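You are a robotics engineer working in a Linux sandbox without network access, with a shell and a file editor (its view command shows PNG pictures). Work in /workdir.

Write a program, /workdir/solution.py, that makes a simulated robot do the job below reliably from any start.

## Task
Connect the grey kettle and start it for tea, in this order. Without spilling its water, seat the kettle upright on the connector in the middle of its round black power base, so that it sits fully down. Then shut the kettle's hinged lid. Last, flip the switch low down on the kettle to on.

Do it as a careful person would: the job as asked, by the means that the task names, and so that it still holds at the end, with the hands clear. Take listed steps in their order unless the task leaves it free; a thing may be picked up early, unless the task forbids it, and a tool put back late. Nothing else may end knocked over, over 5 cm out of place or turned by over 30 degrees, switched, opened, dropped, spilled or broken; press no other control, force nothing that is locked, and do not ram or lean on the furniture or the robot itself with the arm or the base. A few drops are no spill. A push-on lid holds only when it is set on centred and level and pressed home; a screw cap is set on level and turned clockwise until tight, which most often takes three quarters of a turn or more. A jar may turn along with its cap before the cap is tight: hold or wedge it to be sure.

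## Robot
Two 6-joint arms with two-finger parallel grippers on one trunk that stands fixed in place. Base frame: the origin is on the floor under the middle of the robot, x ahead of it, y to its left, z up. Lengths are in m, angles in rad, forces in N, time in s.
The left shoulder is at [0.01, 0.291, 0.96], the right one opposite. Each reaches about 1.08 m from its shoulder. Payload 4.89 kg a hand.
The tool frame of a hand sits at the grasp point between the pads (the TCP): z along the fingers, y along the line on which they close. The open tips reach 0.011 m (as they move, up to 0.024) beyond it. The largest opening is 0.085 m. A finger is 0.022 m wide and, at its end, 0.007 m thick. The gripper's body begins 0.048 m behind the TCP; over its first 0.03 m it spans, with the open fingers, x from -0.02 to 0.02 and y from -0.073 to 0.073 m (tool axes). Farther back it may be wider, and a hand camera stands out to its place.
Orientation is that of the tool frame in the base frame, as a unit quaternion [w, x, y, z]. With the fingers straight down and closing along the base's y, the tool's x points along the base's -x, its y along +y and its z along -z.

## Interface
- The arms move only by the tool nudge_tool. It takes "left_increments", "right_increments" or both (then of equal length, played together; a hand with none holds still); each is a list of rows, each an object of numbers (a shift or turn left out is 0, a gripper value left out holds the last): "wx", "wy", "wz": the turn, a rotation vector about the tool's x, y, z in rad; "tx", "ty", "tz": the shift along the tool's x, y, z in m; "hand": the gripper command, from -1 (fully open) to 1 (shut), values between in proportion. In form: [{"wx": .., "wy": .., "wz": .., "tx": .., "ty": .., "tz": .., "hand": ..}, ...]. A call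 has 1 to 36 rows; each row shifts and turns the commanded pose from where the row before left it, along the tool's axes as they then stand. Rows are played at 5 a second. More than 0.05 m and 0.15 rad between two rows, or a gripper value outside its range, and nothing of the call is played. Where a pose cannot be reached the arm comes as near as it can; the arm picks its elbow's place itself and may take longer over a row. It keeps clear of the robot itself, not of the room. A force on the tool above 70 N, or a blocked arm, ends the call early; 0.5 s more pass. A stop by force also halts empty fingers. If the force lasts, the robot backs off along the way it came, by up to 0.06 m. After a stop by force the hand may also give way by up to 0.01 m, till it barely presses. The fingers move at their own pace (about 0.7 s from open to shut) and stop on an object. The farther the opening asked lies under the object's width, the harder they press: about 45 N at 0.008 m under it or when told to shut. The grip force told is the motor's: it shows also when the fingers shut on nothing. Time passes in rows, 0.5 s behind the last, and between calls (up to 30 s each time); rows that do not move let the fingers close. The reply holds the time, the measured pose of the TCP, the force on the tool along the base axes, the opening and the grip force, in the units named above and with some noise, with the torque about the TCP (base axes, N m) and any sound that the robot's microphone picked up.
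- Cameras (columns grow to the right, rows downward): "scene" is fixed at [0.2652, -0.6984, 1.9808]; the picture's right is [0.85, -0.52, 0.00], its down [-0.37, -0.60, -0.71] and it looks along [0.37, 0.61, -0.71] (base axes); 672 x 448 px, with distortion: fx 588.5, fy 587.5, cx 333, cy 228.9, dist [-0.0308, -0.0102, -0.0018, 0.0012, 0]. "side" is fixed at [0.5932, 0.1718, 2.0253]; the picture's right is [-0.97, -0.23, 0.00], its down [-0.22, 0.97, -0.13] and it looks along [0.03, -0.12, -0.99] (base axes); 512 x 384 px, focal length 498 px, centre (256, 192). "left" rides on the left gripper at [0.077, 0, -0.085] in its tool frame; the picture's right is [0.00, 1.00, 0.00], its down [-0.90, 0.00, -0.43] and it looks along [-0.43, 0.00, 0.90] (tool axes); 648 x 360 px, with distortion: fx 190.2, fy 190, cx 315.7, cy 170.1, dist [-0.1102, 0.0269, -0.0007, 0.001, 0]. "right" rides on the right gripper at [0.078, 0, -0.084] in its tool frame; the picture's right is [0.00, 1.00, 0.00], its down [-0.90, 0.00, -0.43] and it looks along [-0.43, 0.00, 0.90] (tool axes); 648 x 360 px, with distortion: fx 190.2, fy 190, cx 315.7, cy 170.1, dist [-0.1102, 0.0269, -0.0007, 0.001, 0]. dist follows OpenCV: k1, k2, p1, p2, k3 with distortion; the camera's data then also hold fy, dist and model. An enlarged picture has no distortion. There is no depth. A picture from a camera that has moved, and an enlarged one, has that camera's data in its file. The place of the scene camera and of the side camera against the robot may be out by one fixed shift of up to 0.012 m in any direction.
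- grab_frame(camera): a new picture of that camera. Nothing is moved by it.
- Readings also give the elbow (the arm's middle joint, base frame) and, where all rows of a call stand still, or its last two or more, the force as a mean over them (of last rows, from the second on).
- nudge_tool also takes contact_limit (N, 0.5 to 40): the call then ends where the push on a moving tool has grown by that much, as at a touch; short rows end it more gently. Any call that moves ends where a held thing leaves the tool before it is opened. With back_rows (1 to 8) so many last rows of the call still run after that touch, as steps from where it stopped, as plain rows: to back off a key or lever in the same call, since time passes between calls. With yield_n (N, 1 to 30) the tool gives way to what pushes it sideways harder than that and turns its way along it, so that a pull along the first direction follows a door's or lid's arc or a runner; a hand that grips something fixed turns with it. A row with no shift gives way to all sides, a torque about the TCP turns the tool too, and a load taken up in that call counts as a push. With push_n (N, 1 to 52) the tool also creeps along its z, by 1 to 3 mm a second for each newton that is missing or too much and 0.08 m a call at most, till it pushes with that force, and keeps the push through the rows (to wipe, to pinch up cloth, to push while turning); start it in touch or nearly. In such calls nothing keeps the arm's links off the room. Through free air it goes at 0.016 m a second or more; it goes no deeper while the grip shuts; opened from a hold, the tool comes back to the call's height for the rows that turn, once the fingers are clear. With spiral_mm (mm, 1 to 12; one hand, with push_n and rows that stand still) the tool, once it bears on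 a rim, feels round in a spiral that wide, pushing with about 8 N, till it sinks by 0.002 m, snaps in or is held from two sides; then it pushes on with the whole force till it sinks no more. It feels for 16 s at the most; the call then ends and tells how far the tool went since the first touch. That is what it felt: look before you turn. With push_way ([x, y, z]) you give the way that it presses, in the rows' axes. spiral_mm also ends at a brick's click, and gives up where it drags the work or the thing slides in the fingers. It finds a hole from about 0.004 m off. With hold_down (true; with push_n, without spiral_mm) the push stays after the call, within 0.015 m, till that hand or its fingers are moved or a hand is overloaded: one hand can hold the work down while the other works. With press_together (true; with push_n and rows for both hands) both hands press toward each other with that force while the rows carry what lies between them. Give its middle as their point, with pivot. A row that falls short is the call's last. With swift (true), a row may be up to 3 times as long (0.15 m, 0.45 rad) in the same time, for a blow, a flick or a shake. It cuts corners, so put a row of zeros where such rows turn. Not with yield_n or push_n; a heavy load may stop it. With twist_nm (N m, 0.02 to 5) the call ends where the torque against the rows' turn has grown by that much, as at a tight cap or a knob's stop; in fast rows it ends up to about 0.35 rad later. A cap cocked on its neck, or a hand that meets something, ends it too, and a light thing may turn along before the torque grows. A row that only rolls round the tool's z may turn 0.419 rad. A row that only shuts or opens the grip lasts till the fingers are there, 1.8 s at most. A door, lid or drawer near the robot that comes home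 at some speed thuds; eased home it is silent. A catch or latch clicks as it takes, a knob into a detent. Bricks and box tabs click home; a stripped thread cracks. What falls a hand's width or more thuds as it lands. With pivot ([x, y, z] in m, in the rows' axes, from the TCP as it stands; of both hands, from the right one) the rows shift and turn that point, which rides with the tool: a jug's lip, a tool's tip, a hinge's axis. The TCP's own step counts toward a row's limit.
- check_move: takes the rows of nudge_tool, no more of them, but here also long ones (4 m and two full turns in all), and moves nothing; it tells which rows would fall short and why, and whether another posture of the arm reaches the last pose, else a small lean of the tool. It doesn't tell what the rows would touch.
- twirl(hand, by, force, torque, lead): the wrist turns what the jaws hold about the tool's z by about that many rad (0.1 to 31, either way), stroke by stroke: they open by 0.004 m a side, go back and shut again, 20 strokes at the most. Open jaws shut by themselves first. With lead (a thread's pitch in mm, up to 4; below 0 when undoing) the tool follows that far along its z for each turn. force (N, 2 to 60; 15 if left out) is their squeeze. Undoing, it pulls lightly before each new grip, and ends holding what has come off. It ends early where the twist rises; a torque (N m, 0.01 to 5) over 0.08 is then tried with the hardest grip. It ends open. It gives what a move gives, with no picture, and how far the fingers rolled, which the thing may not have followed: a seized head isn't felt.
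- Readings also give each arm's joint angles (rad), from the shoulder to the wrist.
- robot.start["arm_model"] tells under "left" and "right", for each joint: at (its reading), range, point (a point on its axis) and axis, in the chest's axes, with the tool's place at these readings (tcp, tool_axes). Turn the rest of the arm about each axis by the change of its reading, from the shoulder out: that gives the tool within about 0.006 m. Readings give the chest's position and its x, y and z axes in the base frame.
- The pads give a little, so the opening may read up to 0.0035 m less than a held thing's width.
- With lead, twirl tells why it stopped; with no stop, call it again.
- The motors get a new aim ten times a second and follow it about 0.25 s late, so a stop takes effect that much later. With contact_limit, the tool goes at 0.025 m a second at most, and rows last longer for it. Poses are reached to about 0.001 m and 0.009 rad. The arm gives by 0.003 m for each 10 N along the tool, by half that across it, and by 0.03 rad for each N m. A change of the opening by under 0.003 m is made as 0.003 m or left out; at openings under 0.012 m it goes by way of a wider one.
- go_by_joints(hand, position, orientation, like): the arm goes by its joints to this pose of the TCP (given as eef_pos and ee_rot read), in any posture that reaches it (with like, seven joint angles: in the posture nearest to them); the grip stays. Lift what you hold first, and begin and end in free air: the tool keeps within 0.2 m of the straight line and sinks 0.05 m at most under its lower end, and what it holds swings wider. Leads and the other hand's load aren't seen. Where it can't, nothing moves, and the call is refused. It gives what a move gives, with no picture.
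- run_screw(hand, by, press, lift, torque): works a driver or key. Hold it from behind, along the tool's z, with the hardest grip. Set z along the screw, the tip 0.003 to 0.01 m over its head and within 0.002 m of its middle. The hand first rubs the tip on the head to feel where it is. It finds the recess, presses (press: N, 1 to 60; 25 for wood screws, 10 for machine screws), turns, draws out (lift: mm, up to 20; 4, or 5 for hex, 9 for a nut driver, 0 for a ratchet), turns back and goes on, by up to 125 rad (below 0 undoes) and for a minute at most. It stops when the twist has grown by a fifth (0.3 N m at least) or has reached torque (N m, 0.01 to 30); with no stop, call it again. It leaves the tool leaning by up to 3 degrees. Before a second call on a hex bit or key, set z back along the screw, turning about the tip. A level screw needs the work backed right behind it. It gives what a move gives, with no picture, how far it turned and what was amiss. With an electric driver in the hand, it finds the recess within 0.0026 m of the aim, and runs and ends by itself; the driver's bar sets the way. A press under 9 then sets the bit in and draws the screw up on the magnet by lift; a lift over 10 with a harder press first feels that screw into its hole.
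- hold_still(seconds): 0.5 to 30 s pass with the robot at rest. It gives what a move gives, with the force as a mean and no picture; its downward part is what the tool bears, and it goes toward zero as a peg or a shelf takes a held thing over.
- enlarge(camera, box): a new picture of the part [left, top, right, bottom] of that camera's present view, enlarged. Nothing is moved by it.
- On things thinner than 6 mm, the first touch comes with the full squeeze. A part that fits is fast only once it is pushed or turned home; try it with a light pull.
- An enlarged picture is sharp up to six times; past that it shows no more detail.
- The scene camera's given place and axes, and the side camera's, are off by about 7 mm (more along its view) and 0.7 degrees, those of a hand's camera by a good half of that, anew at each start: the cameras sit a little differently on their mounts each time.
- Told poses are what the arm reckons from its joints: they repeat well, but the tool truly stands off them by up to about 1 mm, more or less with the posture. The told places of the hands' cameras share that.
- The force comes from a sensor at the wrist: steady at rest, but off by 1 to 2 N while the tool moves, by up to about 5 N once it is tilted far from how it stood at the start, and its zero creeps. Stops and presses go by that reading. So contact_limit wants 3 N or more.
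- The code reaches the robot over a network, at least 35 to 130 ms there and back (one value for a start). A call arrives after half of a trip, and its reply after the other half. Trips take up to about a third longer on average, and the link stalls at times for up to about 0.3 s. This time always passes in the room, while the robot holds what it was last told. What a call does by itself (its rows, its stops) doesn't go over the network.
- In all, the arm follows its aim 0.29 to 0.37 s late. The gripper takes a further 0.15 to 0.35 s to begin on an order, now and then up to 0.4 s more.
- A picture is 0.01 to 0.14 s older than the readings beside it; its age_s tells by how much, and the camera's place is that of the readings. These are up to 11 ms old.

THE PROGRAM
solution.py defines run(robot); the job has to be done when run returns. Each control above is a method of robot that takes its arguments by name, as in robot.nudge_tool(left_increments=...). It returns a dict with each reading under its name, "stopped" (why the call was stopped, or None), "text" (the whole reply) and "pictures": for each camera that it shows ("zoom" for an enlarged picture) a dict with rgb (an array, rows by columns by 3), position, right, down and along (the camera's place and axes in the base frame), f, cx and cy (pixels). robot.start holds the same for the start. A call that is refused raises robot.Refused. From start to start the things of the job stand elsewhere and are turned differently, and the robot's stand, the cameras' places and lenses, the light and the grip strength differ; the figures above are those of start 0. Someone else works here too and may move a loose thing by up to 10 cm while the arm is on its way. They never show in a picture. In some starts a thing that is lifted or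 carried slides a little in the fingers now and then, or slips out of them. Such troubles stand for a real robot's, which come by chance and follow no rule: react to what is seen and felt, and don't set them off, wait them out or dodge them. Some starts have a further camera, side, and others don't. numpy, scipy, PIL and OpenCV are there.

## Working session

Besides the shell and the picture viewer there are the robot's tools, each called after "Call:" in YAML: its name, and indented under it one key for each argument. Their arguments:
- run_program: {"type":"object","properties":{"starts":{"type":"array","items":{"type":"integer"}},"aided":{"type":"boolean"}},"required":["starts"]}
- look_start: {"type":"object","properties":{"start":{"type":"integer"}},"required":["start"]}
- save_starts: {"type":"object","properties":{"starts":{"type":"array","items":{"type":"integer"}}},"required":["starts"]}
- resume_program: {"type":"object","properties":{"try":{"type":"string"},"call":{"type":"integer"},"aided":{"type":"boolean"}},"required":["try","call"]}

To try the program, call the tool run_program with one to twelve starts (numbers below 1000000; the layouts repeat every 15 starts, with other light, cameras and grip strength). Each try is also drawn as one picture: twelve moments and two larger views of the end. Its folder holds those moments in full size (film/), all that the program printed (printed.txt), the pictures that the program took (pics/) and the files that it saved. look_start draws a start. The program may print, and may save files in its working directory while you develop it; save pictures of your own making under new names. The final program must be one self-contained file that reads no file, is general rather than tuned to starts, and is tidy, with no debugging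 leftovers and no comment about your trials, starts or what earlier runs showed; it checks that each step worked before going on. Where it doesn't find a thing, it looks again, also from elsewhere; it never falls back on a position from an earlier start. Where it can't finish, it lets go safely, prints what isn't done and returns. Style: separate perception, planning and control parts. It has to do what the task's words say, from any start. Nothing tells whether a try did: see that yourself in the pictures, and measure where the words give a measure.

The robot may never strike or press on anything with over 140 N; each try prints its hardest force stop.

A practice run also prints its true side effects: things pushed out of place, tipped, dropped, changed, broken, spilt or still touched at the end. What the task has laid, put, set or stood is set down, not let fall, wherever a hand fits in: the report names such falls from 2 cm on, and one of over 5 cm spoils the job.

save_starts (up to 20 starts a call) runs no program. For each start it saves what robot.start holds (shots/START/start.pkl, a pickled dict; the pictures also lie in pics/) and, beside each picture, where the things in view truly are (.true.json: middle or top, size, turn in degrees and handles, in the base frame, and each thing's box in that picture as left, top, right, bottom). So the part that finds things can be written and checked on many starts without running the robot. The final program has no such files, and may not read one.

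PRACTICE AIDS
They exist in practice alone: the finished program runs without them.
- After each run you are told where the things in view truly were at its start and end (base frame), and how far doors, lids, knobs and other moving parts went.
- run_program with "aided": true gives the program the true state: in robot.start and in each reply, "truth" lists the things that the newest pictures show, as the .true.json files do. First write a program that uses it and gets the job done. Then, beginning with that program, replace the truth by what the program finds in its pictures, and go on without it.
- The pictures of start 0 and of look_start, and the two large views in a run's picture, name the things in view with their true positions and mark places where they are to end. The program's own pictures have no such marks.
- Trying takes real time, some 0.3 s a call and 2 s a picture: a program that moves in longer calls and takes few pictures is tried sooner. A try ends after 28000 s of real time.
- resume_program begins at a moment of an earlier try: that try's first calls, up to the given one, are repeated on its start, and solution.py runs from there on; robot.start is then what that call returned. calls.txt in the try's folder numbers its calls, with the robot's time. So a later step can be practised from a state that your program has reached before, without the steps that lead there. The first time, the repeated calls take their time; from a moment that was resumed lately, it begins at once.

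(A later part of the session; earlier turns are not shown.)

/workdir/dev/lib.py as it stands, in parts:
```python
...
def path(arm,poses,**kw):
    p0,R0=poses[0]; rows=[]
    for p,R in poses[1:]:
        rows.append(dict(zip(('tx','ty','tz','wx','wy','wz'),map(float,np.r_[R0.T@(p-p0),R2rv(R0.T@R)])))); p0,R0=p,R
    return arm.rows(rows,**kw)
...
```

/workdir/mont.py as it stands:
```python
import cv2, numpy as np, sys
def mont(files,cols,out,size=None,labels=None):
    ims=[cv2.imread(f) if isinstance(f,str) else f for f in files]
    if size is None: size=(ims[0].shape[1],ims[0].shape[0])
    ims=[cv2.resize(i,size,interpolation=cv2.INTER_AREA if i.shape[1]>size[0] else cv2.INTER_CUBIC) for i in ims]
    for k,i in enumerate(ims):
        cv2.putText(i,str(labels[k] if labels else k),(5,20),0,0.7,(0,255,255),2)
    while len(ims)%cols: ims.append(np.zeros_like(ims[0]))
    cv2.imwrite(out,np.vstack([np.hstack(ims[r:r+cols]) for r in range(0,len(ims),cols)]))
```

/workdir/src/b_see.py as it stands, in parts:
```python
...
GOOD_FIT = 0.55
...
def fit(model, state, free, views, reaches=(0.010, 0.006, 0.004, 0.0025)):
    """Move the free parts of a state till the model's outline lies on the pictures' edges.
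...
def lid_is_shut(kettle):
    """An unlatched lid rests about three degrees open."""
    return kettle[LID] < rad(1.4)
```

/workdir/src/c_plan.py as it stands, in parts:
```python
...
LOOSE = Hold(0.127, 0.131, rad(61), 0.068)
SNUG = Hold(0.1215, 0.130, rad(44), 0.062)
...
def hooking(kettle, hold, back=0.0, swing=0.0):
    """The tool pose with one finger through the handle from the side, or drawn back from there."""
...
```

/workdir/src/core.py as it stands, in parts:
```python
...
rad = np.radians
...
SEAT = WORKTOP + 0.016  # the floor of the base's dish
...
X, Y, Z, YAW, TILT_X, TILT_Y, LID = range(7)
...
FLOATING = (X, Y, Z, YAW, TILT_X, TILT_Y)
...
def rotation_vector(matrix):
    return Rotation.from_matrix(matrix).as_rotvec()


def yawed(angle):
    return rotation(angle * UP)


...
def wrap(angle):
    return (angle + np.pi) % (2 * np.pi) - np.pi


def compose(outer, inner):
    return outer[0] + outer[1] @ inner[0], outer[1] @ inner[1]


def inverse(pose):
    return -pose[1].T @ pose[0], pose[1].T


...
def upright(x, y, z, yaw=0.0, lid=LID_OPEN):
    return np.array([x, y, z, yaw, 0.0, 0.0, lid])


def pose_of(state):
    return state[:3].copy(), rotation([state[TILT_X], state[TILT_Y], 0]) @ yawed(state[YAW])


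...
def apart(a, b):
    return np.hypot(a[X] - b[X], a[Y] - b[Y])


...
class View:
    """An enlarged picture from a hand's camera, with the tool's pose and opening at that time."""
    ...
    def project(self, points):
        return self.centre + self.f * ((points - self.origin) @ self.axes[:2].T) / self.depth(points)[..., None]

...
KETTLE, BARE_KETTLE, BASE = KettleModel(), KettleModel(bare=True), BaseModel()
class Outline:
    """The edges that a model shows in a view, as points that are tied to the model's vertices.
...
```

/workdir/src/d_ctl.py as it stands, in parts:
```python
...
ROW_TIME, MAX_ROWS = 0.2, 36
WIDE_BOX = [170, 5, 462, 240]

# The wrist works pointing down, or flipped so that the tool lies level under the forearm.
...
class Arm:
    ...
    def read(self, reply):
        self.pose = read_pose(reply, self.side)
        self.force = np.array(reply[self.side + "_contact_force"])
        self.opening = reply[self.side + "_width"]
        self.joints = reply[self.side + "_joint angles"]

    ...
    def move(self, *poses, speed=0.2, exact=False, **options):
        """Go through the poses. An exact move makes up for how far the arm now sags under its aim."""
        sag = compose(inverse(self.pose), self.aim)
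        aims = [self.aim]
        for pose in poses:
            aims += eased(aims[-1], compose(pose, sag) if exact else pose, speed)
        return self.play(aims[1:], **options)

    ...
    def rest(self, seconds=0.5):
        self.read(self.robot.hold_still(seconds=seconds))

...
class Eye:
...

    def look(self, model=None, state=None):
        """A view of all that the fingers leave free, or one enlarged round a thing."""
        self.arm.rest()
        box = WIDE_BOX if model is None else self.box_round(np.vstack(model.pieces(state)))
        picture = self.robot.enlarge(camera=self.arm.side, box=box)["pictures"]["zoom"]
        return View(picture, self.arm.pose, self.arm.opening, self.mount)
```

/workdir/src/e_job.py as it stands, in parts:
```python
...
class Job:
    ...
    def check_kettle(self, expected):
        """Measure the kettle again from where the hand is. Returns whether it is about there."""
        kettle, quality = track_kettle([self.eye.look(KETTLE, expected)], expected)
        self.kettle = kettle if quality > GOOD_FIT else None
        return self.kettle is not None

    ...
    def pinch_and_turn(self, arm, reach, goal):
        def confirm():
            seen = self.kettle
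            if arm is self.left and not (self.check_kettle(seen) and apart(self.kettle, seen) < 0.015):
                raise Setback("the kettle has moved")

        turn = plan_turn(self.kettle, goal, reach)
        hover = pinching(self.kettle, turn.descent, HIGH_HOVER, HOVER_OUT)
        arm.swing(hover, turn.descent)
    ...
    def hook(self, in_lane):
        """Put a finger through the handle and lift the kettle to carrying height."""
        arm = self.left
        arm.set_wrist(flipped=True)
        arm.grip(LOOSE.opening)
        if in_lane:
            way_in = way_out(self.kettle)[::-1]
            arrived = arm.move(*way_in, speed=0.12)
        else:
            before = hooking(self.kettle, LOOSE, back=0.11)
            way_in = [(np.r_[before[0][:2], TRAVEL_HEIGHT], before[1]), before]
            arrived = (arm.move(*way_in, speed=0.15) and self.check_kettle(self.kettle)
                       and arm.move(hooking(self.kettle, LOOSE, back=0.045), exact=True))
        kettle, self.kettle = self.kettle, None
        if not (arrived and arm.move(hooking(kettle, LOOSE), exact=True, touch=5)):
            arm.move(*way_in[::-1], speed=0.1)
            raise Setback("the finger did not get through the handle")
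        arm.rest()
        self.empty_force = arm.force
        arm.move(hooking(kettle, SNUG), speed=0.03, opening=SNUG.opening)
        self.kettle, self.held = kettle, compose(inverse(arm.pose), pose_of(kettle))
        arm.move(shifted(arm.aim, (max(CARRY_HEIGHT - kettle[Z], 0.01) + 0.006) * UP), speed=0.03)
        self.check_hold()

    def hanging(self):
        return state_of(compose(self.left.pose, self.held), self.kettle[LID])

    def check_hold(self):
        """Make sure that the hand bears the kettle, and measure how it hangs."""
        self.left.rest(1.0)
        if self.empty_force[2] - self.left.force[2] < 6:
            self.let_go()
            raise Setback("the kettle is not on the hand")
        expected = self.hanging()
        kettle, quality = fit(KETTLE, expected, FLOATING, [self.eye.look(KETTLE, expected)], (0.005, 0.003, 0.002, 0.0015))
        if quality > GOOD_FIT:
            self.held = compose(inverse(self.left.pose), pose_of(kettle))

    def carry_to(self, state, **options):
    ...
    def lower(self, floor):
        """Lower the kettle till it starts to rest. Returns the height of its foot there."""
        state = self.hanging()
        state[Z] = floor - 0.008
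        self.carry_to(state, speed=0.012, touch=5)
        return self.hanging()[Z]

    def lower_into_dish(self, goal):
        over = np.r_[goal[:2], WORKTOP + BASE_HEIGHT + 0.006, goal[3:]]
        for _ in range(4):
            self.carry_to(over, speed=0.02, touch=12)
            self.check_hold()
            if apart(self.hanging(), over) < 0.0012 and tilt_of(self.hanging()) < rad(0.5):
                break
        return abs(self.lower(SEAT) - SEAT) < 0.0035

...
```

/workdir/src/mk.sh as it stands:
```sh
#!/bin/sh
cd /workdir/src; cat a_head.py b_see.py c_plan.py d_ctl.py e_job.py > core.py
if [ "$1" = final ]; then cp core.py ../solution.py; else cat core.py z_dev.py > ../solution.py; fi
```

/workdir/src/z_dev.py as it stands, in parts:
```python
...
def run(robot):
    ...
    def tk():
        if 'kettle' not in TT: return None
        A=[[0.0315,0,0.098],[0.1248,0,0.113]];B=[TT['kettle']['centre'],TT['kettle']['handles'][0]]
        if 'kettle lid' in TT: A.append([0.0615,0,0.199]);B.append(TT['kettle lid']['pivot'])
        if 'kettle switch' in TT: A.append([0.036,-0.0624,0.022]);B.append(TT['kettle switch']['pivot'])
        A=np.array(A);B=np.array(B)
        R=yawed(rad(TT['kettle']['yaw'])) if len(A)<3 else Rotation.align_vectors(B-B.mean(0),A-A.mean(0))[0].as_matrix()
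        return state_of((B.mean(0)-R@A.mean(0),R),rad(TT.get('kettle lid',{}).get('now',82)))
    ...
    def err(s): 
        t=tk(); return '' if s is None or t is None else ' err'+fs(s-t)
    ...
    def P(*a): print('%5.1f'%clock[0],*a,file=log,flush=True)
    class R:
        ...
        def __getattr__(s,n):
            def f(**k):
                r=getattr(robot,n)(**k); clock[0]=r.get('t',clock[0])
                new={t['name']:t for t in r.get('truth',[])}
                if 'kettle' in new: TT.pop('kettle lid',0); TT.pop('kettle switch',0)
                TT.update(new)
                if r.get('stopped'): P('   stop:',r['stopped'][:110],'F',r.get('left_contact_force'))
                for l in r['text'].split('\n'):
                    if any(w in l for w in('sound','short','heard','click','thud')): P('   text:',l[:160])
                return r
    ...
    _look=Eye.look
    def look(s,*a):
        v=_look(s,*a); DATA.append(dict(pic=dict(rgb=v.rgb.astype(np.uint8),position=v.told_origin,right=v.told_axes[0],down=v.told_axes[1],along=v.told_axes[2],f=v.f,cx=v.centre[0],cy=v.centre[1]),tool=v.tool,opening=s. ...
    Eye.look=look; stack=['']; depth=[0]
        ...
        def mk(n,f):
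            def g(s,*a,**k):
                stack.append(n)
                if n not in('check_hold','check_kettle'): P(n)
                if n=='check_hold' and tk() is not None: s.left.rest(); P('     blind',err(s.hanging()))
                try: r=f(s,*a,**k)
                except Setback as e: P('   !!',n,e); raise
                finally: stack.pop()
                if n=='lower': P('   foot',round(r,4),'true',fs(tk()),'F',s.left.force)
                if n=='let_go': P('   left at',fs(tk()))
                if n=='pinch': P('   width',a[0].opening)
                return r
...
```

```bash
cd /workdir/src && cat > dv.py <<'E'
import sys; sys.path.append('/workdir'); sys.path.append('/workdir/src')
from core import *
import pickle,glob
from mont import mont
np.set_printoptions(precision=2,suppress=True,linewidth=160)
def load(run): return pickle.load(open(glob.glob(f'/workdir/runs/{run}*/data.pkl' if '_' in run else f'/workdir/runs/*_start{run}/data.pkl')[-1],'rb'))
def V(d,mount=None): return View(d['pic'],d['tool'],d['opening'],d['mount'] if mount is None else mount)
def fs(s): return '[%5.1f %5.1f %5.1f|%5.1f %5.1f %5.1f|%5.1f]'%(*(s[:3]*1e3),*np.degrees([wrap(s[3]),*s[4:]]))
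def draw(v,model,state,col=(0,255,0),img=None,gain=1.0):
    im=np.clip(v.rgb*gain,0,255).astype(np.uint8)[:,:,::-1].copy() if img is None else img
    o=Outline(model,state,v,0.003)
    for p in v.project(o.points): cv2.circle(im,(int(p[0]),int(p[1])),1,col,-1)
    return im
E
python - <<'E'
from dv import *
ims=[]
for r in('131','132','133'):
    D=load(r)
    for n in (12,13,17):
        v=V(D[n]); ims.append(draw(v,KETTLE,D[n]['truth'])); print(v.rgb.shape,v.f)
    for n,d in enumerate(D):
        if d['tag']=='check_hold':
            h=compose(inverse(d['tool']),pose_of(d['truth']))
            if n==13: h0=h
            # change in the kettle's own axes
            dd=compose(inverse(h0),h); print(r,n,dd[0]*1e3,np.degrees(rotation_vector(dd[1])),'handle',(dd[0]+dd[1]@[0.123,0,0.15]-[0.123,0,0.15])*1e3)
H=max(i.shape[0] for i in ims); W=max(i.shape[1] for i in ims)
ims=[cv2.copyMakeBorder(i,0,H-i.shape[0],0,W-i.shape[1],0) for i in ims]
mont(ims,3,'../view/h1.png')
E
```

```text
(359, 648, 3) 288.5
(359, 648, 3) 276.4
(359, 648, 3) 231.7
131 13 [0. 0. 0.] [0. 0. 0.] handle [-0. -0.  0.]
131 14 [-0.35 -6.35  0.16] [-1.13  0.29  1.67] handle [ 0.32  0.19 -0.53]
131 15 [ 0.48 -9.01 -0.31] [-1.61 -0.06  2.47] handle [ 0.11  0.51 -0.3 ]
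131 16 [  0.9  -13.21   0.  ] [-2.05 -0.1   3.97] handle [ 0.15  0.67 -0.02]
131 17 [  0.68 -16.5    0.34] [-2.83  0.15  4.85] handle [ 0.31  1.3  -0.41]
131 18 [  0.42 -20.88   1.28] [-3.22  0.35  6.52] handle [ 0.06  1.52 -0.1 ]
131 19 [  1.02 -22.98   0.61] [-3.7   0.19  6.94] handle [ 0.03  1.55 -0.59]
(359, 648, 3) 290.0
(359, 648, 3) 274.4
(359, 648, 3) 267.8
132 13 [0. 0. 0.] [0. 0. 0.] handle [ 0. -0.  0.]
132 14 [-0.1  -2.85  0.19] [-0.43  0.15  0.89] handle [ 0.27  0.18 -0.15]
132 15 [ 0.37 -2.11 -0.22] [-0.37 -0.06  0.43] handle [ 0.19 -0.23 -0.09]
132 16 [ 0.37 -5.28  0.07] [-0.76 -0.21  1.37] handle [-0.25 -0.35  0.5 ]
132 17 [ 1.09 -5.   -1.08] [-0.72 -0.49  1.27] handle [-0.24 -0.4  -0.07]
132 18 [ 1.37 -3.5  -1.07] [-0.48 -0.46  0.68] handle [ 0.14 -0.8  -0.1 ]
132 19 [ 0.82 -0.21 -1.1 ] [-0.08 -0.36 -0.42] handle [-0.14 -0.9  -0.32]
132 20 [ 0.83  0.46 -1.14] [ 0.2  -0.48 -0.49] handle [-0.44 -1.1  -0.12]
132 21 [ 0.8  12.05  0.06] [ 2.15 -0.12 -3.71] handle [ 0.05 -1.53  0.06]
(359, 648, 3) 286.4
(359, 648, 3) 279.2
(359, 648, 3) 213.5
133 13 [0. 0. 0.] [0. 0. 0.] handle [-0.  0. -0.]
133 14 [ 0.79 -8.68 -0.5 ] [-1.62 -0.34  2.43] handle [-0.3   0.78  0.1 ]
133 15 [  0.55 -15.44  -0.03] [-2.51 -0.    4.77] handle [-0.16  1.37 -0.4 ]
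133 16 [  0.16 -14.62  -0.01] [-2.48  0.03  4.18] handle [-0.32  0.83 -0.41]
133 17 [  1.32 -23.02   0.26] [-3.59 -0.06  7.07] handle [-0.35  1.46 -0.38]
133 18 [  1.03 -13.18  -0.91] [-2.03 -0.44  3.93] handle [-0.59  0.53 -0.21]
133 19 [ 0.8  -1.33 -0.75] [-0.43 -0.41 -0.09] handle [-0.27 -0.37  0.12]
133 20 [ 0.67 -4.81 -0.67] [-1.12 -0.36  0.86] handle [-0.3  -0.05  0.05]
133 21 [ 0.23 -6.88 -0.82] [-1.28 -0.05  1.63] handle [-0.01 -0.03 -0.78]
```

View /workdir/view/h1.png

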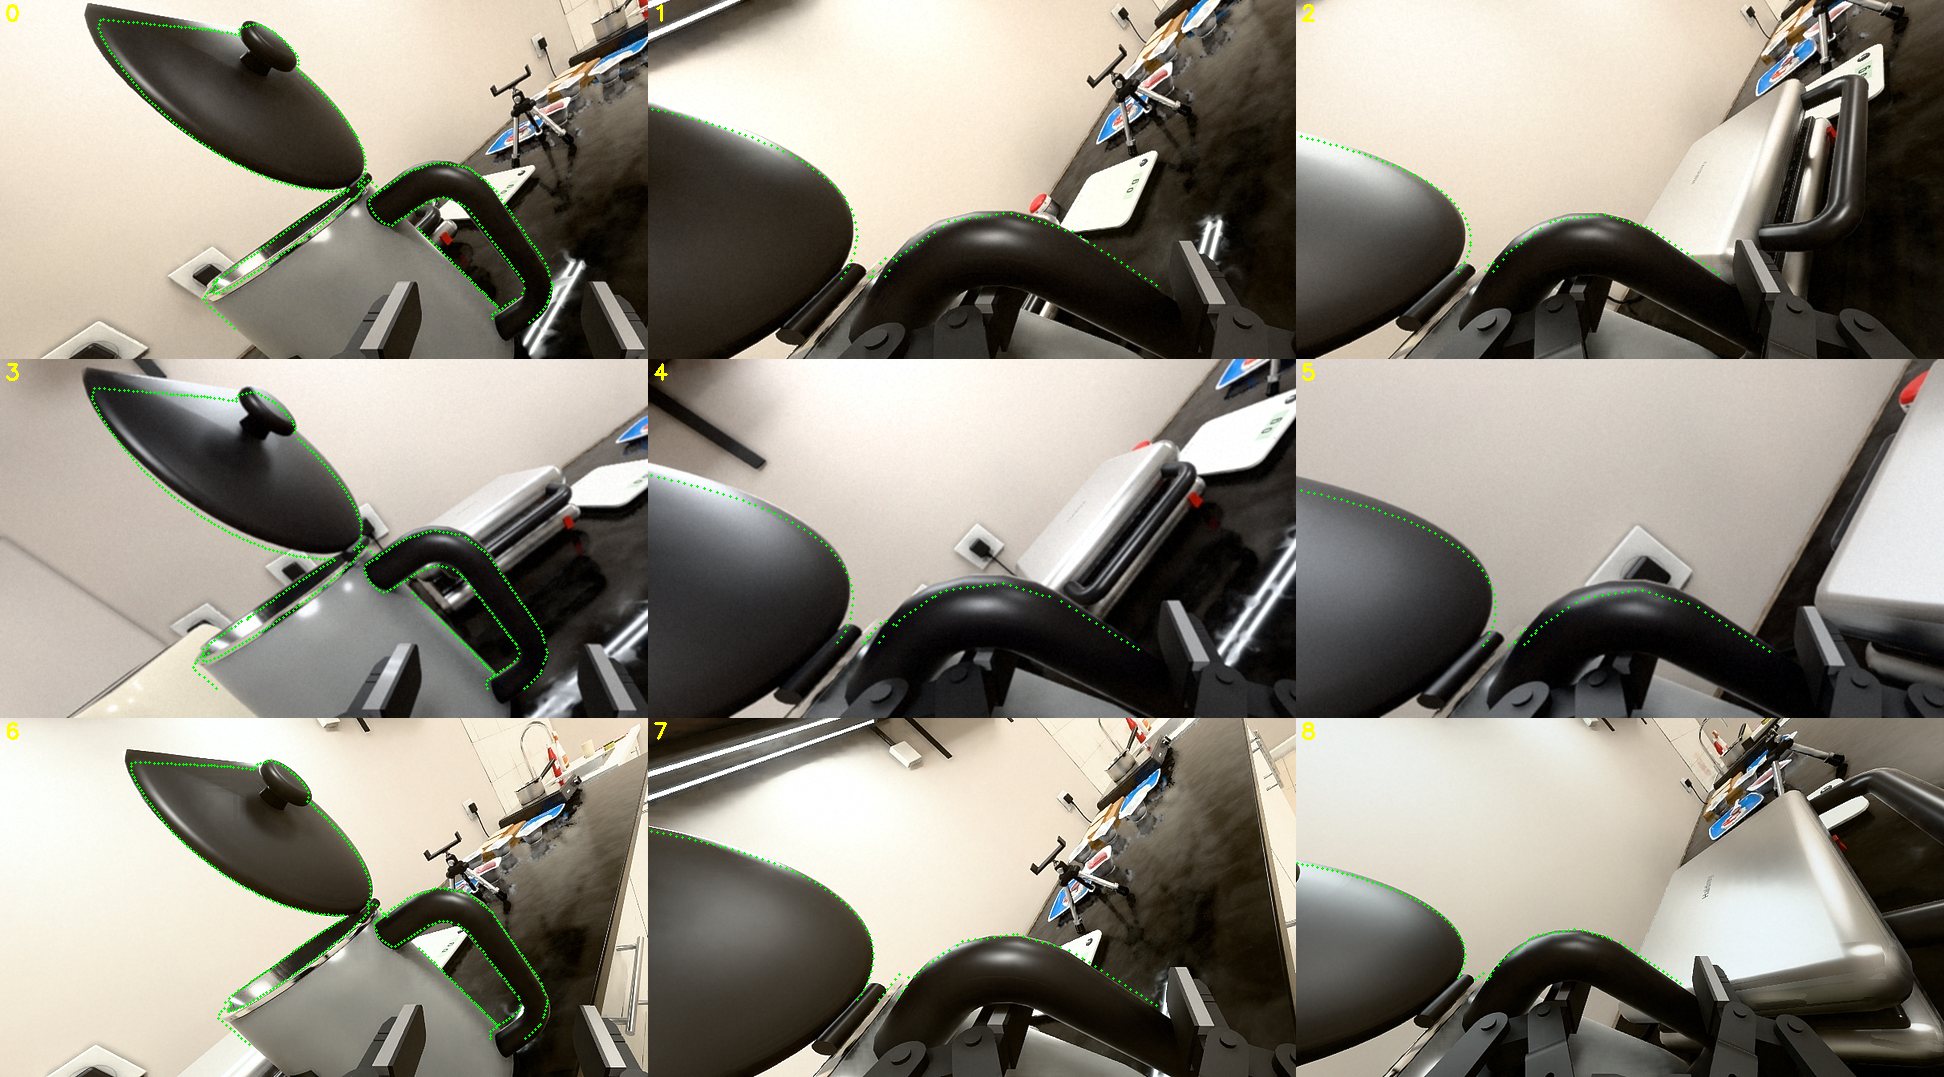

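```bash
cd /workdir/src && python - <<'E'
from dv import *
for r in('131','132','133'):
    D=load(r)
    for n,d in enumerate(D):
        if d['tag']=='check_hold':
            t=d['truth']; Rz=yawed(-t[YAW])
            h=compose(inverse(pose_of(t)),d['tool']); nom=hooking(upright(0,0,0),SNUG)
            print(r,n,'tilt in own axes',np.degrees(Rz@[t[4],t[5],0])[:2],'tool in kettle',(h[0]-nom[0])*1e3,np.degrees(rotation_vector(h[1]@nom[1].T)),d['opening'])
E
```

```text
131 13 tilt in own axes [-0.03 -1.8 ] tool in kettle [-0.17 -0.42 -0.37] [ 0.13 -0.49 -1.42] 0.0627
131 14 tilt in own axes [ 0.42 -0.3 ] tool in kettle [-0.27 -0.16  0.22] [ 1.25 -0.78 -3.09] 0.0627
131 15 tilt in own axes [ 0.6  -0.99] tool in kettle [-0.15 -0.28  0.02] [ 1.72 -0.41 -3.9 ] 0.0627
131 16 tilt in own axes [ 1.17 -1.7 ] tool in kettle [-0.12 -0.23 -0.23] [ 2.16 -0.37 -5.4 ] 0.0631
131 17 tilt in own axes [ 1.28 -0.42] tool in kettle [-0.19 -0.56  0.17] [ 2.94 -0.61 -6.29] 0.0631
131 18 tilt in own axes [ 1.95 -0.9 ] tool in kettle [ 0.2  -0.61 -0.13] [ 3.33 -0.81 -7.95] 0.0631
131 19 tilt in own axes [ 1.96 -0.63] tool in kettle [ 0.2  -0.48  0.39] [ 3.8  -0.65 -8.38] 0.0631
132 13 tilt in own axes [-0.25 -2.12] tool in kettle [ 0.4   1.08 -0.24] [ 0.58 -0.25 -0.96] 0.0624
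132 14 tilt in own axes [ 0.04 -1.64] tool in kettle [ 0.25  1.07 -0.06] [ 1.01 -0.4  -1.85] 0.0624
132 15 tilt in own axes [-0.41 -1.51] tool in kettle [ 0.22  1.45 -0.11] [ 0.94 -0.18 -1.4 ] 0.0624
132 16 tilt in own axes [ 0.03 -2.13] tool in kettle [ 0.7   1.73 -0.66] [ 1.33 -0.04 -2.33] 0.0628
132 17 tilt in own axes [-0.17 -1.99] tool in kettle [ 0.59  1.76 -0.09] [ 1.29  0.24 -2.24] 0.0628
132 18 tilt in own axes [-0.4  -1.58] tool in kettle [ 0.16  2.07 -0.08] [ 1.05  0.21 -1.65] 0.0628
132 19 tilt in own axes [-0.81 -1.25] tool in kettle [0.36 2.   0.1 ] [ 0.66  0.12 -0.54] 0.0628
132 20 tilt in own axes [-0.58 -0.9 ] tool in kettle [ 0.61  2.11 -0.13] [ 0.38  0.23 -0.47] 0.0628
132 21 tilt in own axes [-1.46 -1.88] tool in kettle [-0.1   1.74 -0.52] [-1.56 -0.13  2.76] 0.0628
133 13 tilt in own axes [ 0.09 -1.79] tool in kettle [ 0.22 -3.75 -1.82] [-0.45 -0.66 -1.57] 0.0624
133 14 tilt in own axes [ 0.5  -0.98] tool in kettle [ 0.38 -3.86 -1.91] [ 1.16 -0.29 -4.01] 0.0624
133 15 tilt in own axes [ 1.16 -1.39] tool in kettle [ 0.33 -4.06 -1.45] [ 2.04 -0.6  -6.36] 0.0628
133 16 tilt in own axes [ 0.83 -1.43] tool in kettle [ 0.55 -3.57 -1.42] [ 2.01 -0.64 -5.77] 0.0628
133 17 tilt in own axes [ 2.29 -0.96] tool in kettle [ 0.49 -3.72 -1.47] [ 3.1  -0.52 -8.66] 0.0628
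133 18 tilt in own axes [ 1.2 -1.4] tool in kettle [ 0.66 -3.44 -1.6 ] [ 1.55 -0.17 -5.51] 0.0628
133 19 tilt in own axes [ 0.68 -1.48] tool in kettle [ 0.33 -3.21 -1.93] [-0.02 -0.25 -1.49] 0.0628
133 20 tilt in own axes [ 0.84 -1.26] tool in kettle [ 0.39 -3.25 -1.85] [ 0.66 -0.28 -2.44] 0.0628
133 21 tilt in own axes [ 1.37 -0.45] tool in kettle [ 0.23 -3.2  -1.02] [ 0.82 -0.58 -3.21] 0.0628
```

```bash
cd /workdir/src && python - <<'E'
p='e_job.py'; s=open(p).read()
s=s.replace('''        expected = self.hanging()
        kettle, quality = fit(KETTLE, expected, FLOATING, [self.eye.look(KETTLE, expected)], (0.005, 0.003, 0.002, 0.0015))
        if quality > GOOD_FIT:
            self.held = compose(inverse(self.left.pose), pose_of(kettle))
''','''        self.eye.look(box=HOLD_BOX)
''')
s=s.replace('''        self.kettle, self.held = kettle, compose(inverse(arm.pose), pose_of(kettle))
''','''        self.eye.look(box=HOLD_BOX)
        self.kettle, self.held = kettle, compose(inverse(arm.pose), pose_of(kettle))
''')
s=s.replace('''            arrived = (arm.move(*way_in, speed=0.15) and self.check_kettle(self.kettle)
                       and arm.move(hooking(self.kettle, LOOSE, back=0.045), exact=True))
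''','''            seen = self.kettle
            arrived = arm.move(*way_in, speed=0.15) and self.check_kettle(self.kettle)
            if arrived and apart(self.kettle, seen) < 0.005 and abs(wrap(self.kettle[YAW] - seen[YAW])) < rad(4):
                self.kettle = seen
            arrived = arrived and arm.move(hooking(self.kettle, LOOSE, back=0.045), exact=True)
''')
s=s.replace("abs(self.lower(SEAT) - SEAT) < 0.0035","self.lower(SEAT) < SEAT + 0.002")
open(p,'w').write(s)
p='d_ctl.py'; s=open(p).read()
s=s.replace("WIDE_BOX = [170, 5, 462, 240]","WIDE_BOX = [170, 5, 462, 240]\nHOLD_BOX = [20, 20, 440, 260]")
s=s.replace("def look(self, model=None, state=None):","def look(self, model=None, state=None, box=WIDE_BOX):").replace("box = WIDE_BOX if model is None else","box = box if model is None else")
open(p,'w').write(s)
p='b_see.py'; s=open(p).read()
s=s.replace("rad(1.4)","rad(2.6)")
open(p,'w').write(s)
p='z_dev.py'; s=open(p).read()
s=s.replace("def look(s,*a):","def look(s,*a,**k):").replace("v=_look(s,*a);","v=_look(s,*a,**k);")
s=s.replace("P('   text:',l[:160])","P('   text:',l[:160],{k:v for k,v in r.items() if 'click' in str(v) and k!='text'})")
s=s.replace("if n=='check_hold' and tk() is not None: s.left.rest(); P('     blind',err(s.hanging()))\n                ","")
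s=s.replace("                if n=='lower':","                if n=='check_hold': P('     blind',fs(s.hanging()),err(s.hanging()),'#%d'%(len(DATA)-1))\n                if n=='lower':")
s=s.replace("r['stopped'][:110]","r['stopped'][:75]")
open(p,'w').write(s)
E
./mk.sh
```

```text
(no output)
```

Call:
run_program:
  starts: [135,136,137,138,139,140]
  aided: true

```text
start 135: the program ran to its end; ended at 860 s after 456 calls; force stops 0; side effects: kettle tipped; spilled 495 ml or g; something was spilt; picture: runs/016_start135/film.png
truly, at the start (base frame, m): kettle middle [0.604, -0.012, 0.998], turned 163.0 degrees; kettle base middle [0.974, 0.189, 0.911], turned 50.0 degrees; kettle lid middle [0.583, -0.006, 1.156], turned to 82.0 degrees (shut 0.0, open 82.0); kettle switch middle [0.609, 0.087, 0.922], turned to 0.0 degrees (shut 0.0, open 14.0)
truly, at the end (base frame, m): kettle middle [0.322, 0.338, 0.084], turned 168.0 degrees; kettle base middle [0.973, 0.189, 0.911], turned 35.0 degrees; kettle lid middle [0.36, 0.461, 0.06], turned to 28.1 degrees (shut 0.0, open 82.0); kettle switch middle [0.243, 0.266, 0.019], turned to 0.0 degrees (shut 0.0, open 14.0)
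truly, parts that move: kettle lid turns from 0 (shut) to 82 (open) degrees: 82 at the start, 28.1 to 82 on the way, 28.1 at the end; kettle switch turns from 0 (shut) to 14 (open) degrees: 0 at the start, 0 to 0 on the way, 0 at the end; sandwich press switch turns from -7 (shut) to 7 (open) degrees: -7 at the start, -7 to -7 on the way, -7 at the end; sandwich press lid turns from 0 (shut) to 100 (open) degrees: -0 at the start, -0 to -0 on the way, -0 at the end; top drawer slides from 0 (shut) to 475 (open) mm: 0 at the start, 0 to 0 on the way, 0 at the end; kitchen scale tare button slides from 0 (shut) to 2 (open) mm: -0 at the start, -0 to -0 on the way, -0 at the end; toaster lever slides from 0 (shut) to 76 (open) mm: -0 at the start, -0 to -0 on the way, -0 at the end; toaster browning dial turns from 0 (shut) to 250 (open) degrees: 100 at the start, 100 to 100 on the way, 100 at the end
Setback: the kettle did not go down into the base
Setback: the kettle did not go down into the base
Setback: the kettle did not go down into the base
Setback: the kettle did not go down into the base
Setback: the kettle was not found
Setback: the kettle was not found
Setback: the kettle was not found
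Setback: the kettle was not found
Setback: the kettle was not found
Setback: the kettle was not found
Setback: the kettle was not found
Not done: seat the kettle on its base; shut the lid; switch the kettle on

start 136: the program ran to its end; ended at 247 s after 126 calls; force stops 0; side effects: none; picture: runs/016_start136/film.png
truly, at the start (base frame, m): kettle middle [0.494, 0.09, 0.998], turned 8.0 degrees; kettle base middle [0.987, 0.232, 0.911], turned -108.0 degrees; kettle lid middle [0.516, 0.094, 1.156], turned to 82.0 degrees (shut 0.0, open 82.0); kettle switch middle [0.531, -0.002, 0.922], turned to 0.0 degrees (shut 0.0, open 14.0)
truly, at the end (base frame, m): kettle middle [0.965, 0.206, 1.014], turned -127.0 degrees; kettle base middle [0.987, 0.232, 0.911], turned -108.0 degrees; kettle lid middle [0.983, 0.228, 1.115], turned to -0.0 degrees (shut 0.0, open 82.0); kettle switch middle [0.875, 0.246, 0.929], turned to 14.0 degrees (shut 0.0, open 14.0)
truly, parts that move: kettle lid turns from 0 (shut) to 82 (open) degrees: 82 at the start, -0 to 82 on the way, -0 at the end; kettle switch turns from 0 (shut) to 14 (open) degrees: 0 at the start, 0 to 14 on the way, 14 at the end; toaster lever slides from 0 (shut) to 76 (open) mm: -0 at the start, -0 to -0 on the way, -0 at the end; sandwich press lid turns from 0 (shut) to 100 (open) degrees: -0 at the start, -0 to -0 on the way, -0 at the end; sandwich press switch turns from -7 (shut) to 7 (open) degrees: -7 at the start, -7 to -7 on the way, -7 at the end; toaster browning dial turns from 0 (shut) to 250 (open) degrees: 100 at the start, 100 to 100 on the way, 100 at the end; top drawer slides from 0 (shut) to 475 (open) mm: 0 at the start, 0 to 0 on the way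, 0 at the end
The kettle is seated, shut and on.

start 137: the program ran to its end; ended at 1067 s after 578 calls; force stops 0; side effects: none; picture: runs/016_start137/film.png
truly, at the start (base frame, m): kettle middle [0.579, 0.176, 0.998], turned -19.0 degrees; kettle base middle [0.925, 0.19, 0.911], turned 64.0 degrees; kettle lid middle [0.6, 0.17, 1.156], turned to 82.0 degrees (shut 0.0, open 82.0); kettle switch middle [0.569, 0.077, 0.922], turned to 0.0 degrees (shut 0.0, open 14.0)
truly, at the end (base frame, m): kettle middle [0.442, 0.164, 0.998], turned -112.0 degrees; kettle base middle [0.927, 0.191, 0.911], turned 63.0 degrees; kettle lid middle [0.434, 0.144, 1.156], turned to 81.8 degrees (shut 0.0, open 82.0); kettle switch middle [0.343, 0.178, 0.922], turned to 0.0 degrees (shut 0.0, open 14.0)
truly, parts that move: kettle lid turns from 0 (shut) to 82 (open) degrees: 82 at the start, 81.7 to 82 on the way, 81.8 at the end; kettle switch turns from 0 (shut) to 14 (open) degrees: 0 at the start, 0 to 0 on the way, 0 at the end; toaster lever slides from 0 (shut) to 76 (open) mm: -0 at the start, -0 to -0 on the way, -0 at the end; sandwich press lid turns from 0 (shut) to 100 (open) degrees: -0 at the start, -0 to -0 on the way, -0 at the end; sandwich press switch turns from -7 (shut) to 7 (open) degrees: -7 at the start, -7 to -7 on the way, -7 at the end; toaster browning dial turns from 0 (shut) to 250 (open) degrees: 100 at the start, 100 to 100 on the way, 100 at the end
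Setback: the kettle did not go down into the base
Setback: the kettle did not go down into the base
Setback: the kettle did not go down into the base
Setback: the kettle did not go down into the base
Setback: the kettle did not go down into the base
Setback: the finger did not get through the handle
Setback: the finger did not get through the handle
Setback: the finger did not get through the handle
Setback: the finger did not get through the handle
Setback: the finger did not get through the handle
Setback: the finger did not get through the handle
Not done: seat the kettle on its base; shut the lid; switch the kettle on

start 138: the program ran to its end; ended at 226 s after 124 calls; force stops 0; side effects: none; picture: runs/016_start138/film.png
truly, at the start (base frame, m): kettle middle [0.513, 0.128, 0.998], turned -25.0 degrees; kettle base middle [0.769, 0.212, 0.911], turned -96.0 degrees; kettle lid middle [0.534, 0.119, 1.156], turned to 82.0 degrees (shut 0.0, open 82.0); kettle switch middle [0.494, 0.03, 0.922], turned to 0.0 degrees (shut 0.0, open 14.0)
truly, at the end (base frame, m): kettle middle [0.742, 0.192, 1.014], turned -137.0 degrees; kettle base middle [0.769, 0.212, 0.911], turned -96.0 degrees; kettle lid middle [0.763, 0.211, 1.115], turned to -0.0 degrees (shut 0.0, open 82.0); kettle switch middle [0.66, 0.246, 0.929], turned to 14.0 degrees (shut 0.0, open 14.0)
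truly, parts that move: kettle lid turns from 0 (shut) to 82 (open) degrees: 82 at the start, -0 to 82 on the way, -0 at the end; kettle switch turns from 0 (shut) to 14 (open) degrees: 0 at the start, 0 to 14 on the way, 14 at the end; toaster lever slides from 0 (shut) to 76 (open) mm: -0 at the start, -0 to -0 on the way, -0 at the end; sandwich press lid turns from 0 (shut) to 100 (open) degrees: -0 at the start, -0 to -0 on the way, -0 at the end; toaster browning dial turns from 0 (shut) to 250 (open) degrees: 100 at the start, 100 to 100 on the way, 100 at the end; sandwich press switch turns from -7 (shut) to 7 (open) degrees: -7 at the start, -7 to -7 on the way, -7 at the end; top drawer slides from 0 (shut) to 475 (open) mm: 0 at the start, 0 to 0 on the way, 0 at the end; toaster cancel button slides from 0 (shut) to 2 (open) mm: -0 at the start, -0 to -0 on the way, -0 at the end
The kettle is seated, shut and on.

start 139: the program ran to its end; ended at 228 s after 124 calls; force stops 0; side effects: none; picture: runs/016_start139/film.png
truly, at the start (base frame, m): kettle middle [0.482, 0.145, 0.998], turned -53.0 degrees; kettle base middle [0.935, 0.232, 0.911], turned 69.0 degrees; kettle lid middle [0.496, 0.128, 1.156], turned to 82.0 degrees (shut 0.0, open 82.0); kettle switch middle [0.42, 0.067, 0.922], turned to 0.0 degrees (shut 0.0, open 14.0); toaster browning dial middle [0.702, 0.45, 0.938], turned to 100.0 degrees (shut 0.0, open 250.0)
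truly, at the end (base frame, m): kettle middle [0.914, 0.203, 1.014], turned -125.0 degrees; kettle base middle [0.935, 0.232, 0.911], turned 69.0 degrees; kettle lid middle [0.931, 0.226, 1.115], turned to -0.0 degrees (shut 0.0, open 82.0); kettle switch middle [0.822, 0.238, 0.929], turned to 14.0 degrees (shut 0.0, open 14.0)
truly, parts that move: kettle lid turns from 0 (shut) to 82 (open) degrees: 82 at the start, -0 to 82 on the way, -0 at the end; kettle switch turns from 0 (shut) to 14 (open) degrees: 0 at the start, 0 to 14 on the way, 14 at the end; toaster browning dial turns from 0 (shut) to 250 (open) degrees: 100 at the start, 100 to 100 on the way, 100 at the end; toaster lever slides from 0 (shut) to 76 (open) mm: -0 at the start, -0 to -0 on the way, -0 at the end; sandwich press lid turns from 0 (shut) to 100 (open) degrees: -0 at the start, -0 to -0 on the way, -0 at the end; sandwich press switch turns from -7 (shut) to 7 (open) degrees: -7 at the start, -7 to -7 on the way, -7 at the end
The kettle is seated, shut and on.

start 140: the program ran to its end; ended at 235 s after 120 calls; force stops 0; side effects: none; picture: runs/016_start140/film.png
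truly, at the start (base frame, m): kettle middle [0.438, 0.077, 0.998], turned 120.0 degrees; kettle base middle [0.87, 0.305, 0.911], turned -180.0 degrees; kettle lid middle [0.427, 0.096, 1.156], turned to 82.0 degrees (shut 0.0, open 82.0); kettle switch middle [0.51, 0.146, 0.922], turned to 0.0 degrees (shut 0.0, open 14.0)
truly, at the end (base frame, m): kettle middle [0.85, 0.28, 1.014], turned -123.0 degrees; kettle base middle [0.87, 0.305, 0.911], turned -180.0 degrees; kettle lid middle [0.866, 0.303, 1.115], turned to -0.0 degrees (shut 0.0, open 82.0); kettle switch middle [0.757, 0.312, 0.929], turned to 14.0 degrees (shut 0.0, open 14.0)
truly, parts that move: kettle lid turns from 0 (shut) to 82 (open) degrees: 82 at the start, -0 to 82 on the way, -0 at the end; kettle switch turns from 0 (shut) to 14 (open) degrees: 0 at the start, 0 to 14 on the way, 14 at the end; sandwich press lid turns from 0 (shut) to 100 (open) degrees: -0 at the start, -0 to -0 on the way, -0 at the end; top drawer slides from 0 (shut) to 475 (open) mm: 0 at the start, 0 to 0 on the way, 0 at the end; kitchen scale tare button slides from 0 (shut) to 2 (open) mm: -0 at the start, -0 to -0 on the way, -0 at the end; toaster lever slides from 0 (shut) to 76 (open) mm: -0 at the start, -0 to -0 on the way, -0 at the end; toaster browning dial turns from 0 (shut) to 250 (open) degrees: 100 at the start, 100 to 100 on the way, 100 at the end; sandwich press switch turns from -7 (shut) to 7 (open) degrees: -7 at the start, -7 to -7 on the way, -7 at the end
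The kettle is seated, shut and on.
```

```bash
cd /workdir/runs && cut -c1-170 016_start135/log.txt | head -150
```

```text
  0.0 seat_kettle
  0.0 survey
  0.0 park
 27.8    calibrate [-2.1 -0.6 -0.2  3.   4.7  0.6] n746
 27.8    measure_room [0.436 0.592]
 27.8    search_kettle [634.0 -21.4 900.0|162.9 0.0 0.0|82.0] q0.79 err[0.0 -0.1 -0.0|0.2 -0.0 0.0|0.0] #4
 27.8 turn_kettle
 27.8    plan_turn [-17. -17.  39.]
 27.8 pinch_and_turn
 27.8    plan_turn [-17. -17.  39.]
 36.4    track_kettle [634.0 -21.1 900.0|162.8 0.0 0.0|82.0] q0.96 err[0.1 0.2 -0.0|0.1 -0.0 0.0|0.0] #5
 40.7    track_kettle [634.1 -20.8 900.0|162.9 0.0 0.0|82.0] q0.96 err[0.2 0.5 -0.0|0.2 -0.0 0.0|0.0] #6
 40.7 pinch
 46.5    width 0.0237
 59.6    track_kettle [589.9 -23.9 900.0|-143.8 0.0 0.0|82.0] q0.96 err[-0.2 0.0 0.1|-0.1 -0.2 -0.2|0.0] #7
 59.6 seat_kettle
 59.6 carry_to_base
 59.6 find_base
 68.7    search_base [971.6 190. ] q0.59 err [-2.4  1. ]
 73.5    fit [972.9 189.6] q0.94 err [-1.1  0.6]
 74.8    measure_lane [0.394 0.064]
 74.8    seating_yaw -140.0
 74.8 hook
 89.4    track_kettle [591.1 -26.2 900.0|-144.7 0.0 0.0|82.0] q0.76 err[1.1 -2.3 0.1|-1.1 -0.2 -0.2|0.0] #12
104.1      blind [587.3 -26.6 940.5|-143.6 -1.1 1.3|82.0]  err[1.5 -1.3 0.5|-0.8 -0.2 -0.5|0.1] #14
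104.1 carry_along
108.6      blind [575.2 -24.1 939.5|-143.8 -0.2 0.0|82.0]  err[2.8 -2.1 0.8|-1.1 -0.5 -0.8|0.1] #15
119.7      blind [574.1 189.5 940.7|-114.2 0.4 0.2|82.0]  err[1.7 -0.4 0.5|-0.7 -0.0 -0.4|0.1] #16
128.5      blind [725.1 189.7 939.1|-140.1 -0.2 0.1|82.0]  err[2.3 -1.4 0.4|-1.0 -0.2 -0.4|0.2] #17
133.7    stop: stopped in row 11 (left hand): the held thing left the tool; the commanded  F [-1.5, 2.2, -11.4]
136.4      blind [814.3 186.6 931.4|-140.1 -1.8 2.2|82.0]  err[1.9 0.1 0.2|-0.2 -0.0 -1.1|0.1] #18
136.4 put_back
138.1 carry_along
145.6      blind [724.6 189.9 936.5|-139.8 -0.2 0.1|82.0]  err[2.2 -0.6 0.1|-0.3 -0.1 -1.2|0.2] #19
153.9      blind [577.5 188.5 935.2|-114.2 -0.5 -0.9|82.0]  err[5.1 -1.5 -0.3|-1.6 0.0 -1.3|0.2] #20
165.2      blind [573.0 -22.2 932.9|-143.8 1.2 0.8|82.0]  err[-1.3 5.0 0.7|1.9 0.6 -0.7|0.2] #21
165.2 lower
170.2    stop: stopped in row 20 (left hand): the force on the tool changed by as much as  F [-1.5, 2.5, -0.2]
170.2    foot 0.8981 true [578.1 -25.1 900.0|-144.9 0.1 0.0|81.9] F [-1.5  2.5 -0.2]
170.2 let_go
179.9    left at [578.1 -26.1 900.1|-145.5 0.0 -0.1|81.7]
179.9    !! carry_to_base the kettle did not go down into the base
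179.9    !! seat_kettle the kettle did not go down into the base
179.9 seat_kettle
179.9 find_kettle
198.6    search_kettle [577.8 -25.9 900.0|-145.2 0.0 0.0|82.0] q0.71 err[-0.3 0.2 -0.1|0.3 -0.0 0.1|0.3] #24
198.6 carry_to_base
198.6 find_base
209.0    search_base [971.5 190.2] q0.61 err [-2.5  1.2]
213.7    fit [972.8 189.6] q0.93 err [-1.2  0.6]
215.1    measure_lane [0.394 0.064]
215.1    seating_yaw -140.0
215.1 hook
229.3    track_kettle [578.7 -27.5 900.0|-146.2 0.0 0.0|82.0] q0.76 err[0.7 -1.5 -0.1|-0.8 -0.0 0.1|0.3] #29
243.8      blind [573.6 -29.6 939.7|-145.2 -1.3 1.7|82.0]  err[3.4 -1.9 0.9|-1.7 -0.2 -0.4|0.2] #31
243.8 carry_along
248.3      blind [562.7 -25.2 940.7|-145.1 0.1 0.1|82.0]  err[3.0 -1.2 1.1|-1.3 -0.1 -0.4|0.2] #32
259.4      blind [563.0 190.5 940.2|-114.6 0.5 0.1|82.0]  err[3.5 0.5 1.0|-1.0 -0.0 -0.5|0.2] #33
267.7      blind [712.8 188.7 939.3|-139.7 -0.4 -0.2|82.0]  err[4.7 -1.6 1.0|-1.5 -0.2 -0.7|0.2] #34
281.9      blind [973.3 189.5 938.0|-139.8 -0.2 -0.1|82.0]  err[4.0 -1.3 1.4|-1.4 0.1 -0.6|0.2] #35
281.9 lower_into_dish
286.8      blind [972.3 189.8 929.2|-140.2 0.3 0.3|82.0]  err[3.4 -0.3 1.5|-1.0 0.2 -0.5|0.2] #36
286.8 lower
288.6    stop: stopped in row 5 (left hand): the force on the tool changed by as much as w F [0.0, 3.6, -1.8]
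288.6    foot 0.9215 true [965.8 186.1 920.5|-139.4 -2.0 2.9|81.9] F [ 0.   3.6 -1.8]
288.6 put_back
290.6 carry_along
294.7      blind [972.5 190.2 939.8|-139.8 0.0 0.1|82.0]  err[3.8 -0.3 1.3|-1.0 0.1 -0.6|0.1] #37
309.1      blind [713.9 190.6 932.8|-140.1 -0.1 -0.3|82.0]  err[4.9 -1.2 1.8|-1.5 0.0 -0.7|0.1] #38
317.4      blind [564.1 187.7 934.5|-114.2 -0.8 -0.7|82.0]  err[7.2 -0.4 0.3|-2.7 0.4 -1.2|0.2] #39
329.2      blind [565.8 -21.0 941.4|-145.1 2.7 -1.4|82.0]  err[-7.3 16.5 3.0|8.5 -0.7 -0.8|0.0] #40
329.2 lower
333.6    stop: stopped in row 18 (left hand): the force on the tool changed by as much as  F [-2.2, 1.8, -11.1]
333.6    foot 0.9059 true [579.5 -36.4 907.9|-155.1 5.5 -1.7|82.0] F [ -2.2   1.8 -11.1]
333.6 let_go
342.9    left at [570.3 -42.1 900.0|-151.9 -0.0 0.0|81.9]
342.9    !! carry_to_base the kettle did not go down into the base
342.9    !! seat_kettle the kettle did not go down into the base
342.9 seat_kettle
342.9 find_kettle
361.7    search_kettle [570.0 -42.0 900.0|-151.8 0.0 0.0|82.0] q0.70 err[-0.3 0.1 0.0|0.1 0.0 -0.0|0.1] #43
361.7 carry_to_base
361.7 find_base
372.1    search_base [983.8 195. ] q0.53 err [0.8 0. ]
376.7    fit [981.7 195.2] q0.95 err [-1.3  0.2]
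378.1    measure_lane [0.395 0.061]
378.1    seating_yaw -138.0
378.1 hook
392.3    track_kettle [571.2 -43.8 900.0|-152.8 0.0 0.0|82.0] q0.76 err[0.9 -1.6 0.0|-0.9 0.0 -0.0|0.1] #48
406.9      blind [566.5 -44.3 941.4|-151.7 -0.8 1.4|82.0]  err[2.3 -1.8 0.6|-0.9 -0.1 -0.4|0.1] #50
406.9 carry_along
411.5      blind [555.1 -43.8 939.3|-152.2 -0.3 0.1|82.0]  err[1.8 -3.0 0.2|-1.4 -0.4 -0.3|0.2] #51
423.1      blind [554.8 195.4 939.8|-113.0 -0.1 0.0|82.0]  err[2.8 -0.3 0.6|-0.8 0.0 -0.6|0.2] #52
431.4      blind [706.0 195.3 940.9|-138.0 0.2 -0.2|82.0]  err[2.6 -1.5 0.8|-0.9 -0.1 -0.7|0.2] #53
446.1      blind [981.1 194.9 940.3|-138.0 0.2 -0.2|82.0]  err[2.4 -0.9 0.6|-0.7 -0.0 -0.6|0.2] #54
446.1 lower_into_dish
451.2      blind [980.4 195.8 928.8|-138.0 0.1 0.4|82.0]  err[1.9 -0.2 0.5|-0.4 0.2 -0.5|0.2] #55
455.4      blind [981.7 194.2 928.7|-137.9 -0.3 -0.1|82.0]  err[3.1 -2.3 0.8|-1.1 -0.3 -0.7|0.2] #56
455.4 lower
457.4    stop: stopped in row 6 (left hand): the force on the tool changed by as much as w F [0.0, 3.1, -3.0]
457.4    foot 0.9209 true [974.4 193.9 920.0|-135.5 -2.3 2.4|81.9] F [ 0.   3.1 -3. ]
457.4 put_back
459.4 carry_along
463.5      blind [981.8 195.9 940.4|-137.8 0.3 0.0|82.0]  err[2.2 -1.2 0.3|-0.9 -0.1 -0.3|0.1] #57
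478.6      blind [705.6 195.1 929.9|-138.3 -0.0 0.0|82.0]  err[3.2 -1.2 1.3|-0.8 -0.0 -0.9|0.2] #58
486.9      blind [555.2 193.7 936.0|-112.7 -0.6 -1.2|82.0]  err[7.3 -2.1 1.1|-2.5 -0.1 -1.2|0.2] #59
498.5      blind [554.0 -39.1 931.9|-151.9 1.7 0.9|82.0]  err[-1.3 5.5 1.1|1.9 0.7 -0.2|0.2] #60
498.5 lower
503.1    stop: stopped in row 19 (left hand): the force on the tool changed by as much as  F [-1.9, 1.5, -6.8]
503.1    foot 0.8971 true [559.6 -44.2 901.1|-153.3 0.9 -0.5|81.9] F [-1.9  1.5 -6.8]
503.1 let_go
512.4    left at [557.5 -46.0 899.9|-152.9 -0.0 0.0|81.9]
512.4    !! carry_to_base the kettle did not go down into the base
512.4    !! seat_kettle the kettle did not go down into the base
512.4 seat_kettle
512.4 find_kettle
531.2    search_kettle [557.2 -46.2 900.0|-153.0 0.0 0.0|82.0] q0.70 err[-0.3 -0.2 0.1|-0.2 0.0 -0.0|0.1] #63
531.2 carry_to_base
531.2 find_base
541.9    search_base [980.6 195.5] q0.53 err [-2.4  0.5]
546.8    fit [981.9 195.2] q0.94 err [-1.1  0.2]
548.1    measure_lane [0.395 0.061]
548.1    seating_yaw -138.0
548.1 hook
562.5    track_kettle [558.5 -48.4 900.0|-154.0 0.0 0.0|82.0] q0.74 err[1.0 -2.4 0.1|-1.1 0.0 -0.0|0.1] #68
577.1      blind [554.2 -48.2 940.6|-153.1 -0.7 1.4|82.0]  err[1.2 -1.6 1.0|-1.0 0.0 -0.4|0.1] #70
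577.1 carry_along
581.6      blind [542.9 -46.4 941.0|-153.1 -0.0 -0.3|82.0]  err[1.6 -3.3 1.2|-1.4 -0.3 -0.5|0.2] #71
593.2      blind [543.1 195.4 940.2|-113.1 0.0 -0.1|82.0]  err[3.2 -0.2 1.5|-0.8 0.4 -0.8|0.2] #72
601.5      blind [690.5 195.8 940.0|-137.6 -0.2 0.2|82.0]  err[1.8 -1.4 1.2|-0.9 0.0 -0.5|0.2] #73
617.6      blind [983.9 194.6 942.1|-138.1 0.3 -0.1|82.0]  err[-1.5 1.2 1.2|-0.0 -0.6 -0.5|0.1] #74
617.6 lower_into_dish
622.5      blind [981.7 195.0 929.2|-138.1 -0.1 0.1|82.0]  err[-1.8 1.5 1.4|-0.1 -0.5 -0.3|0.1] #75
622.5 lower
624.5    stop: stopped in row 6 (left hand): the force on the tool changed by as much as w F [-0.4, 4.6, 2.3]
624.5    foot 0.9186 true [980.6 191.7 919.0|-138.1 -0.9 2.1|81.9] F [-0.4  4.6  2.3]
624.5 put_back
627.1 carry_along
632.0      blind [981.4 195.0 940.9|-137.9 -0.1 -0.1|82.0]  err[-2.5 2.8 1.1|0.7 -0.5 -1.1|0.1] #76
633.6    stop: stopped in row 1 (left hand): the held thing left the tool; the commanded p F [-1.3, 2.3, -11.2]
636.4      blind [974.9 191.7 933.7|-137.9 -1.6 1.8|82.0]  err[-2.7 4.2 1.1|1.6 -0.3 -1.3|0.1] #77
636.4 lower
639.4    stop: stopped in row 11 (left hand): the force on the tool changed by as much as  F [-1.9, 2.3, -1.0]
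639.4    foot 0.9172 true [980.2 187.5 918.1|-139.4 -1.0 1.9|81.9] F [-1.9  2.3 -1. ]
639.4 let_go
649.6    left at [725.9 124.8 1153.2|-172.3 -3.7 28.7|81.2]
649.6    !! carry_to_base the kettle did not go down into the base
649.6    !! seat_kettle the kettle did not go down into the base
649.6 seat_kettle
649.6 find_kettle
```

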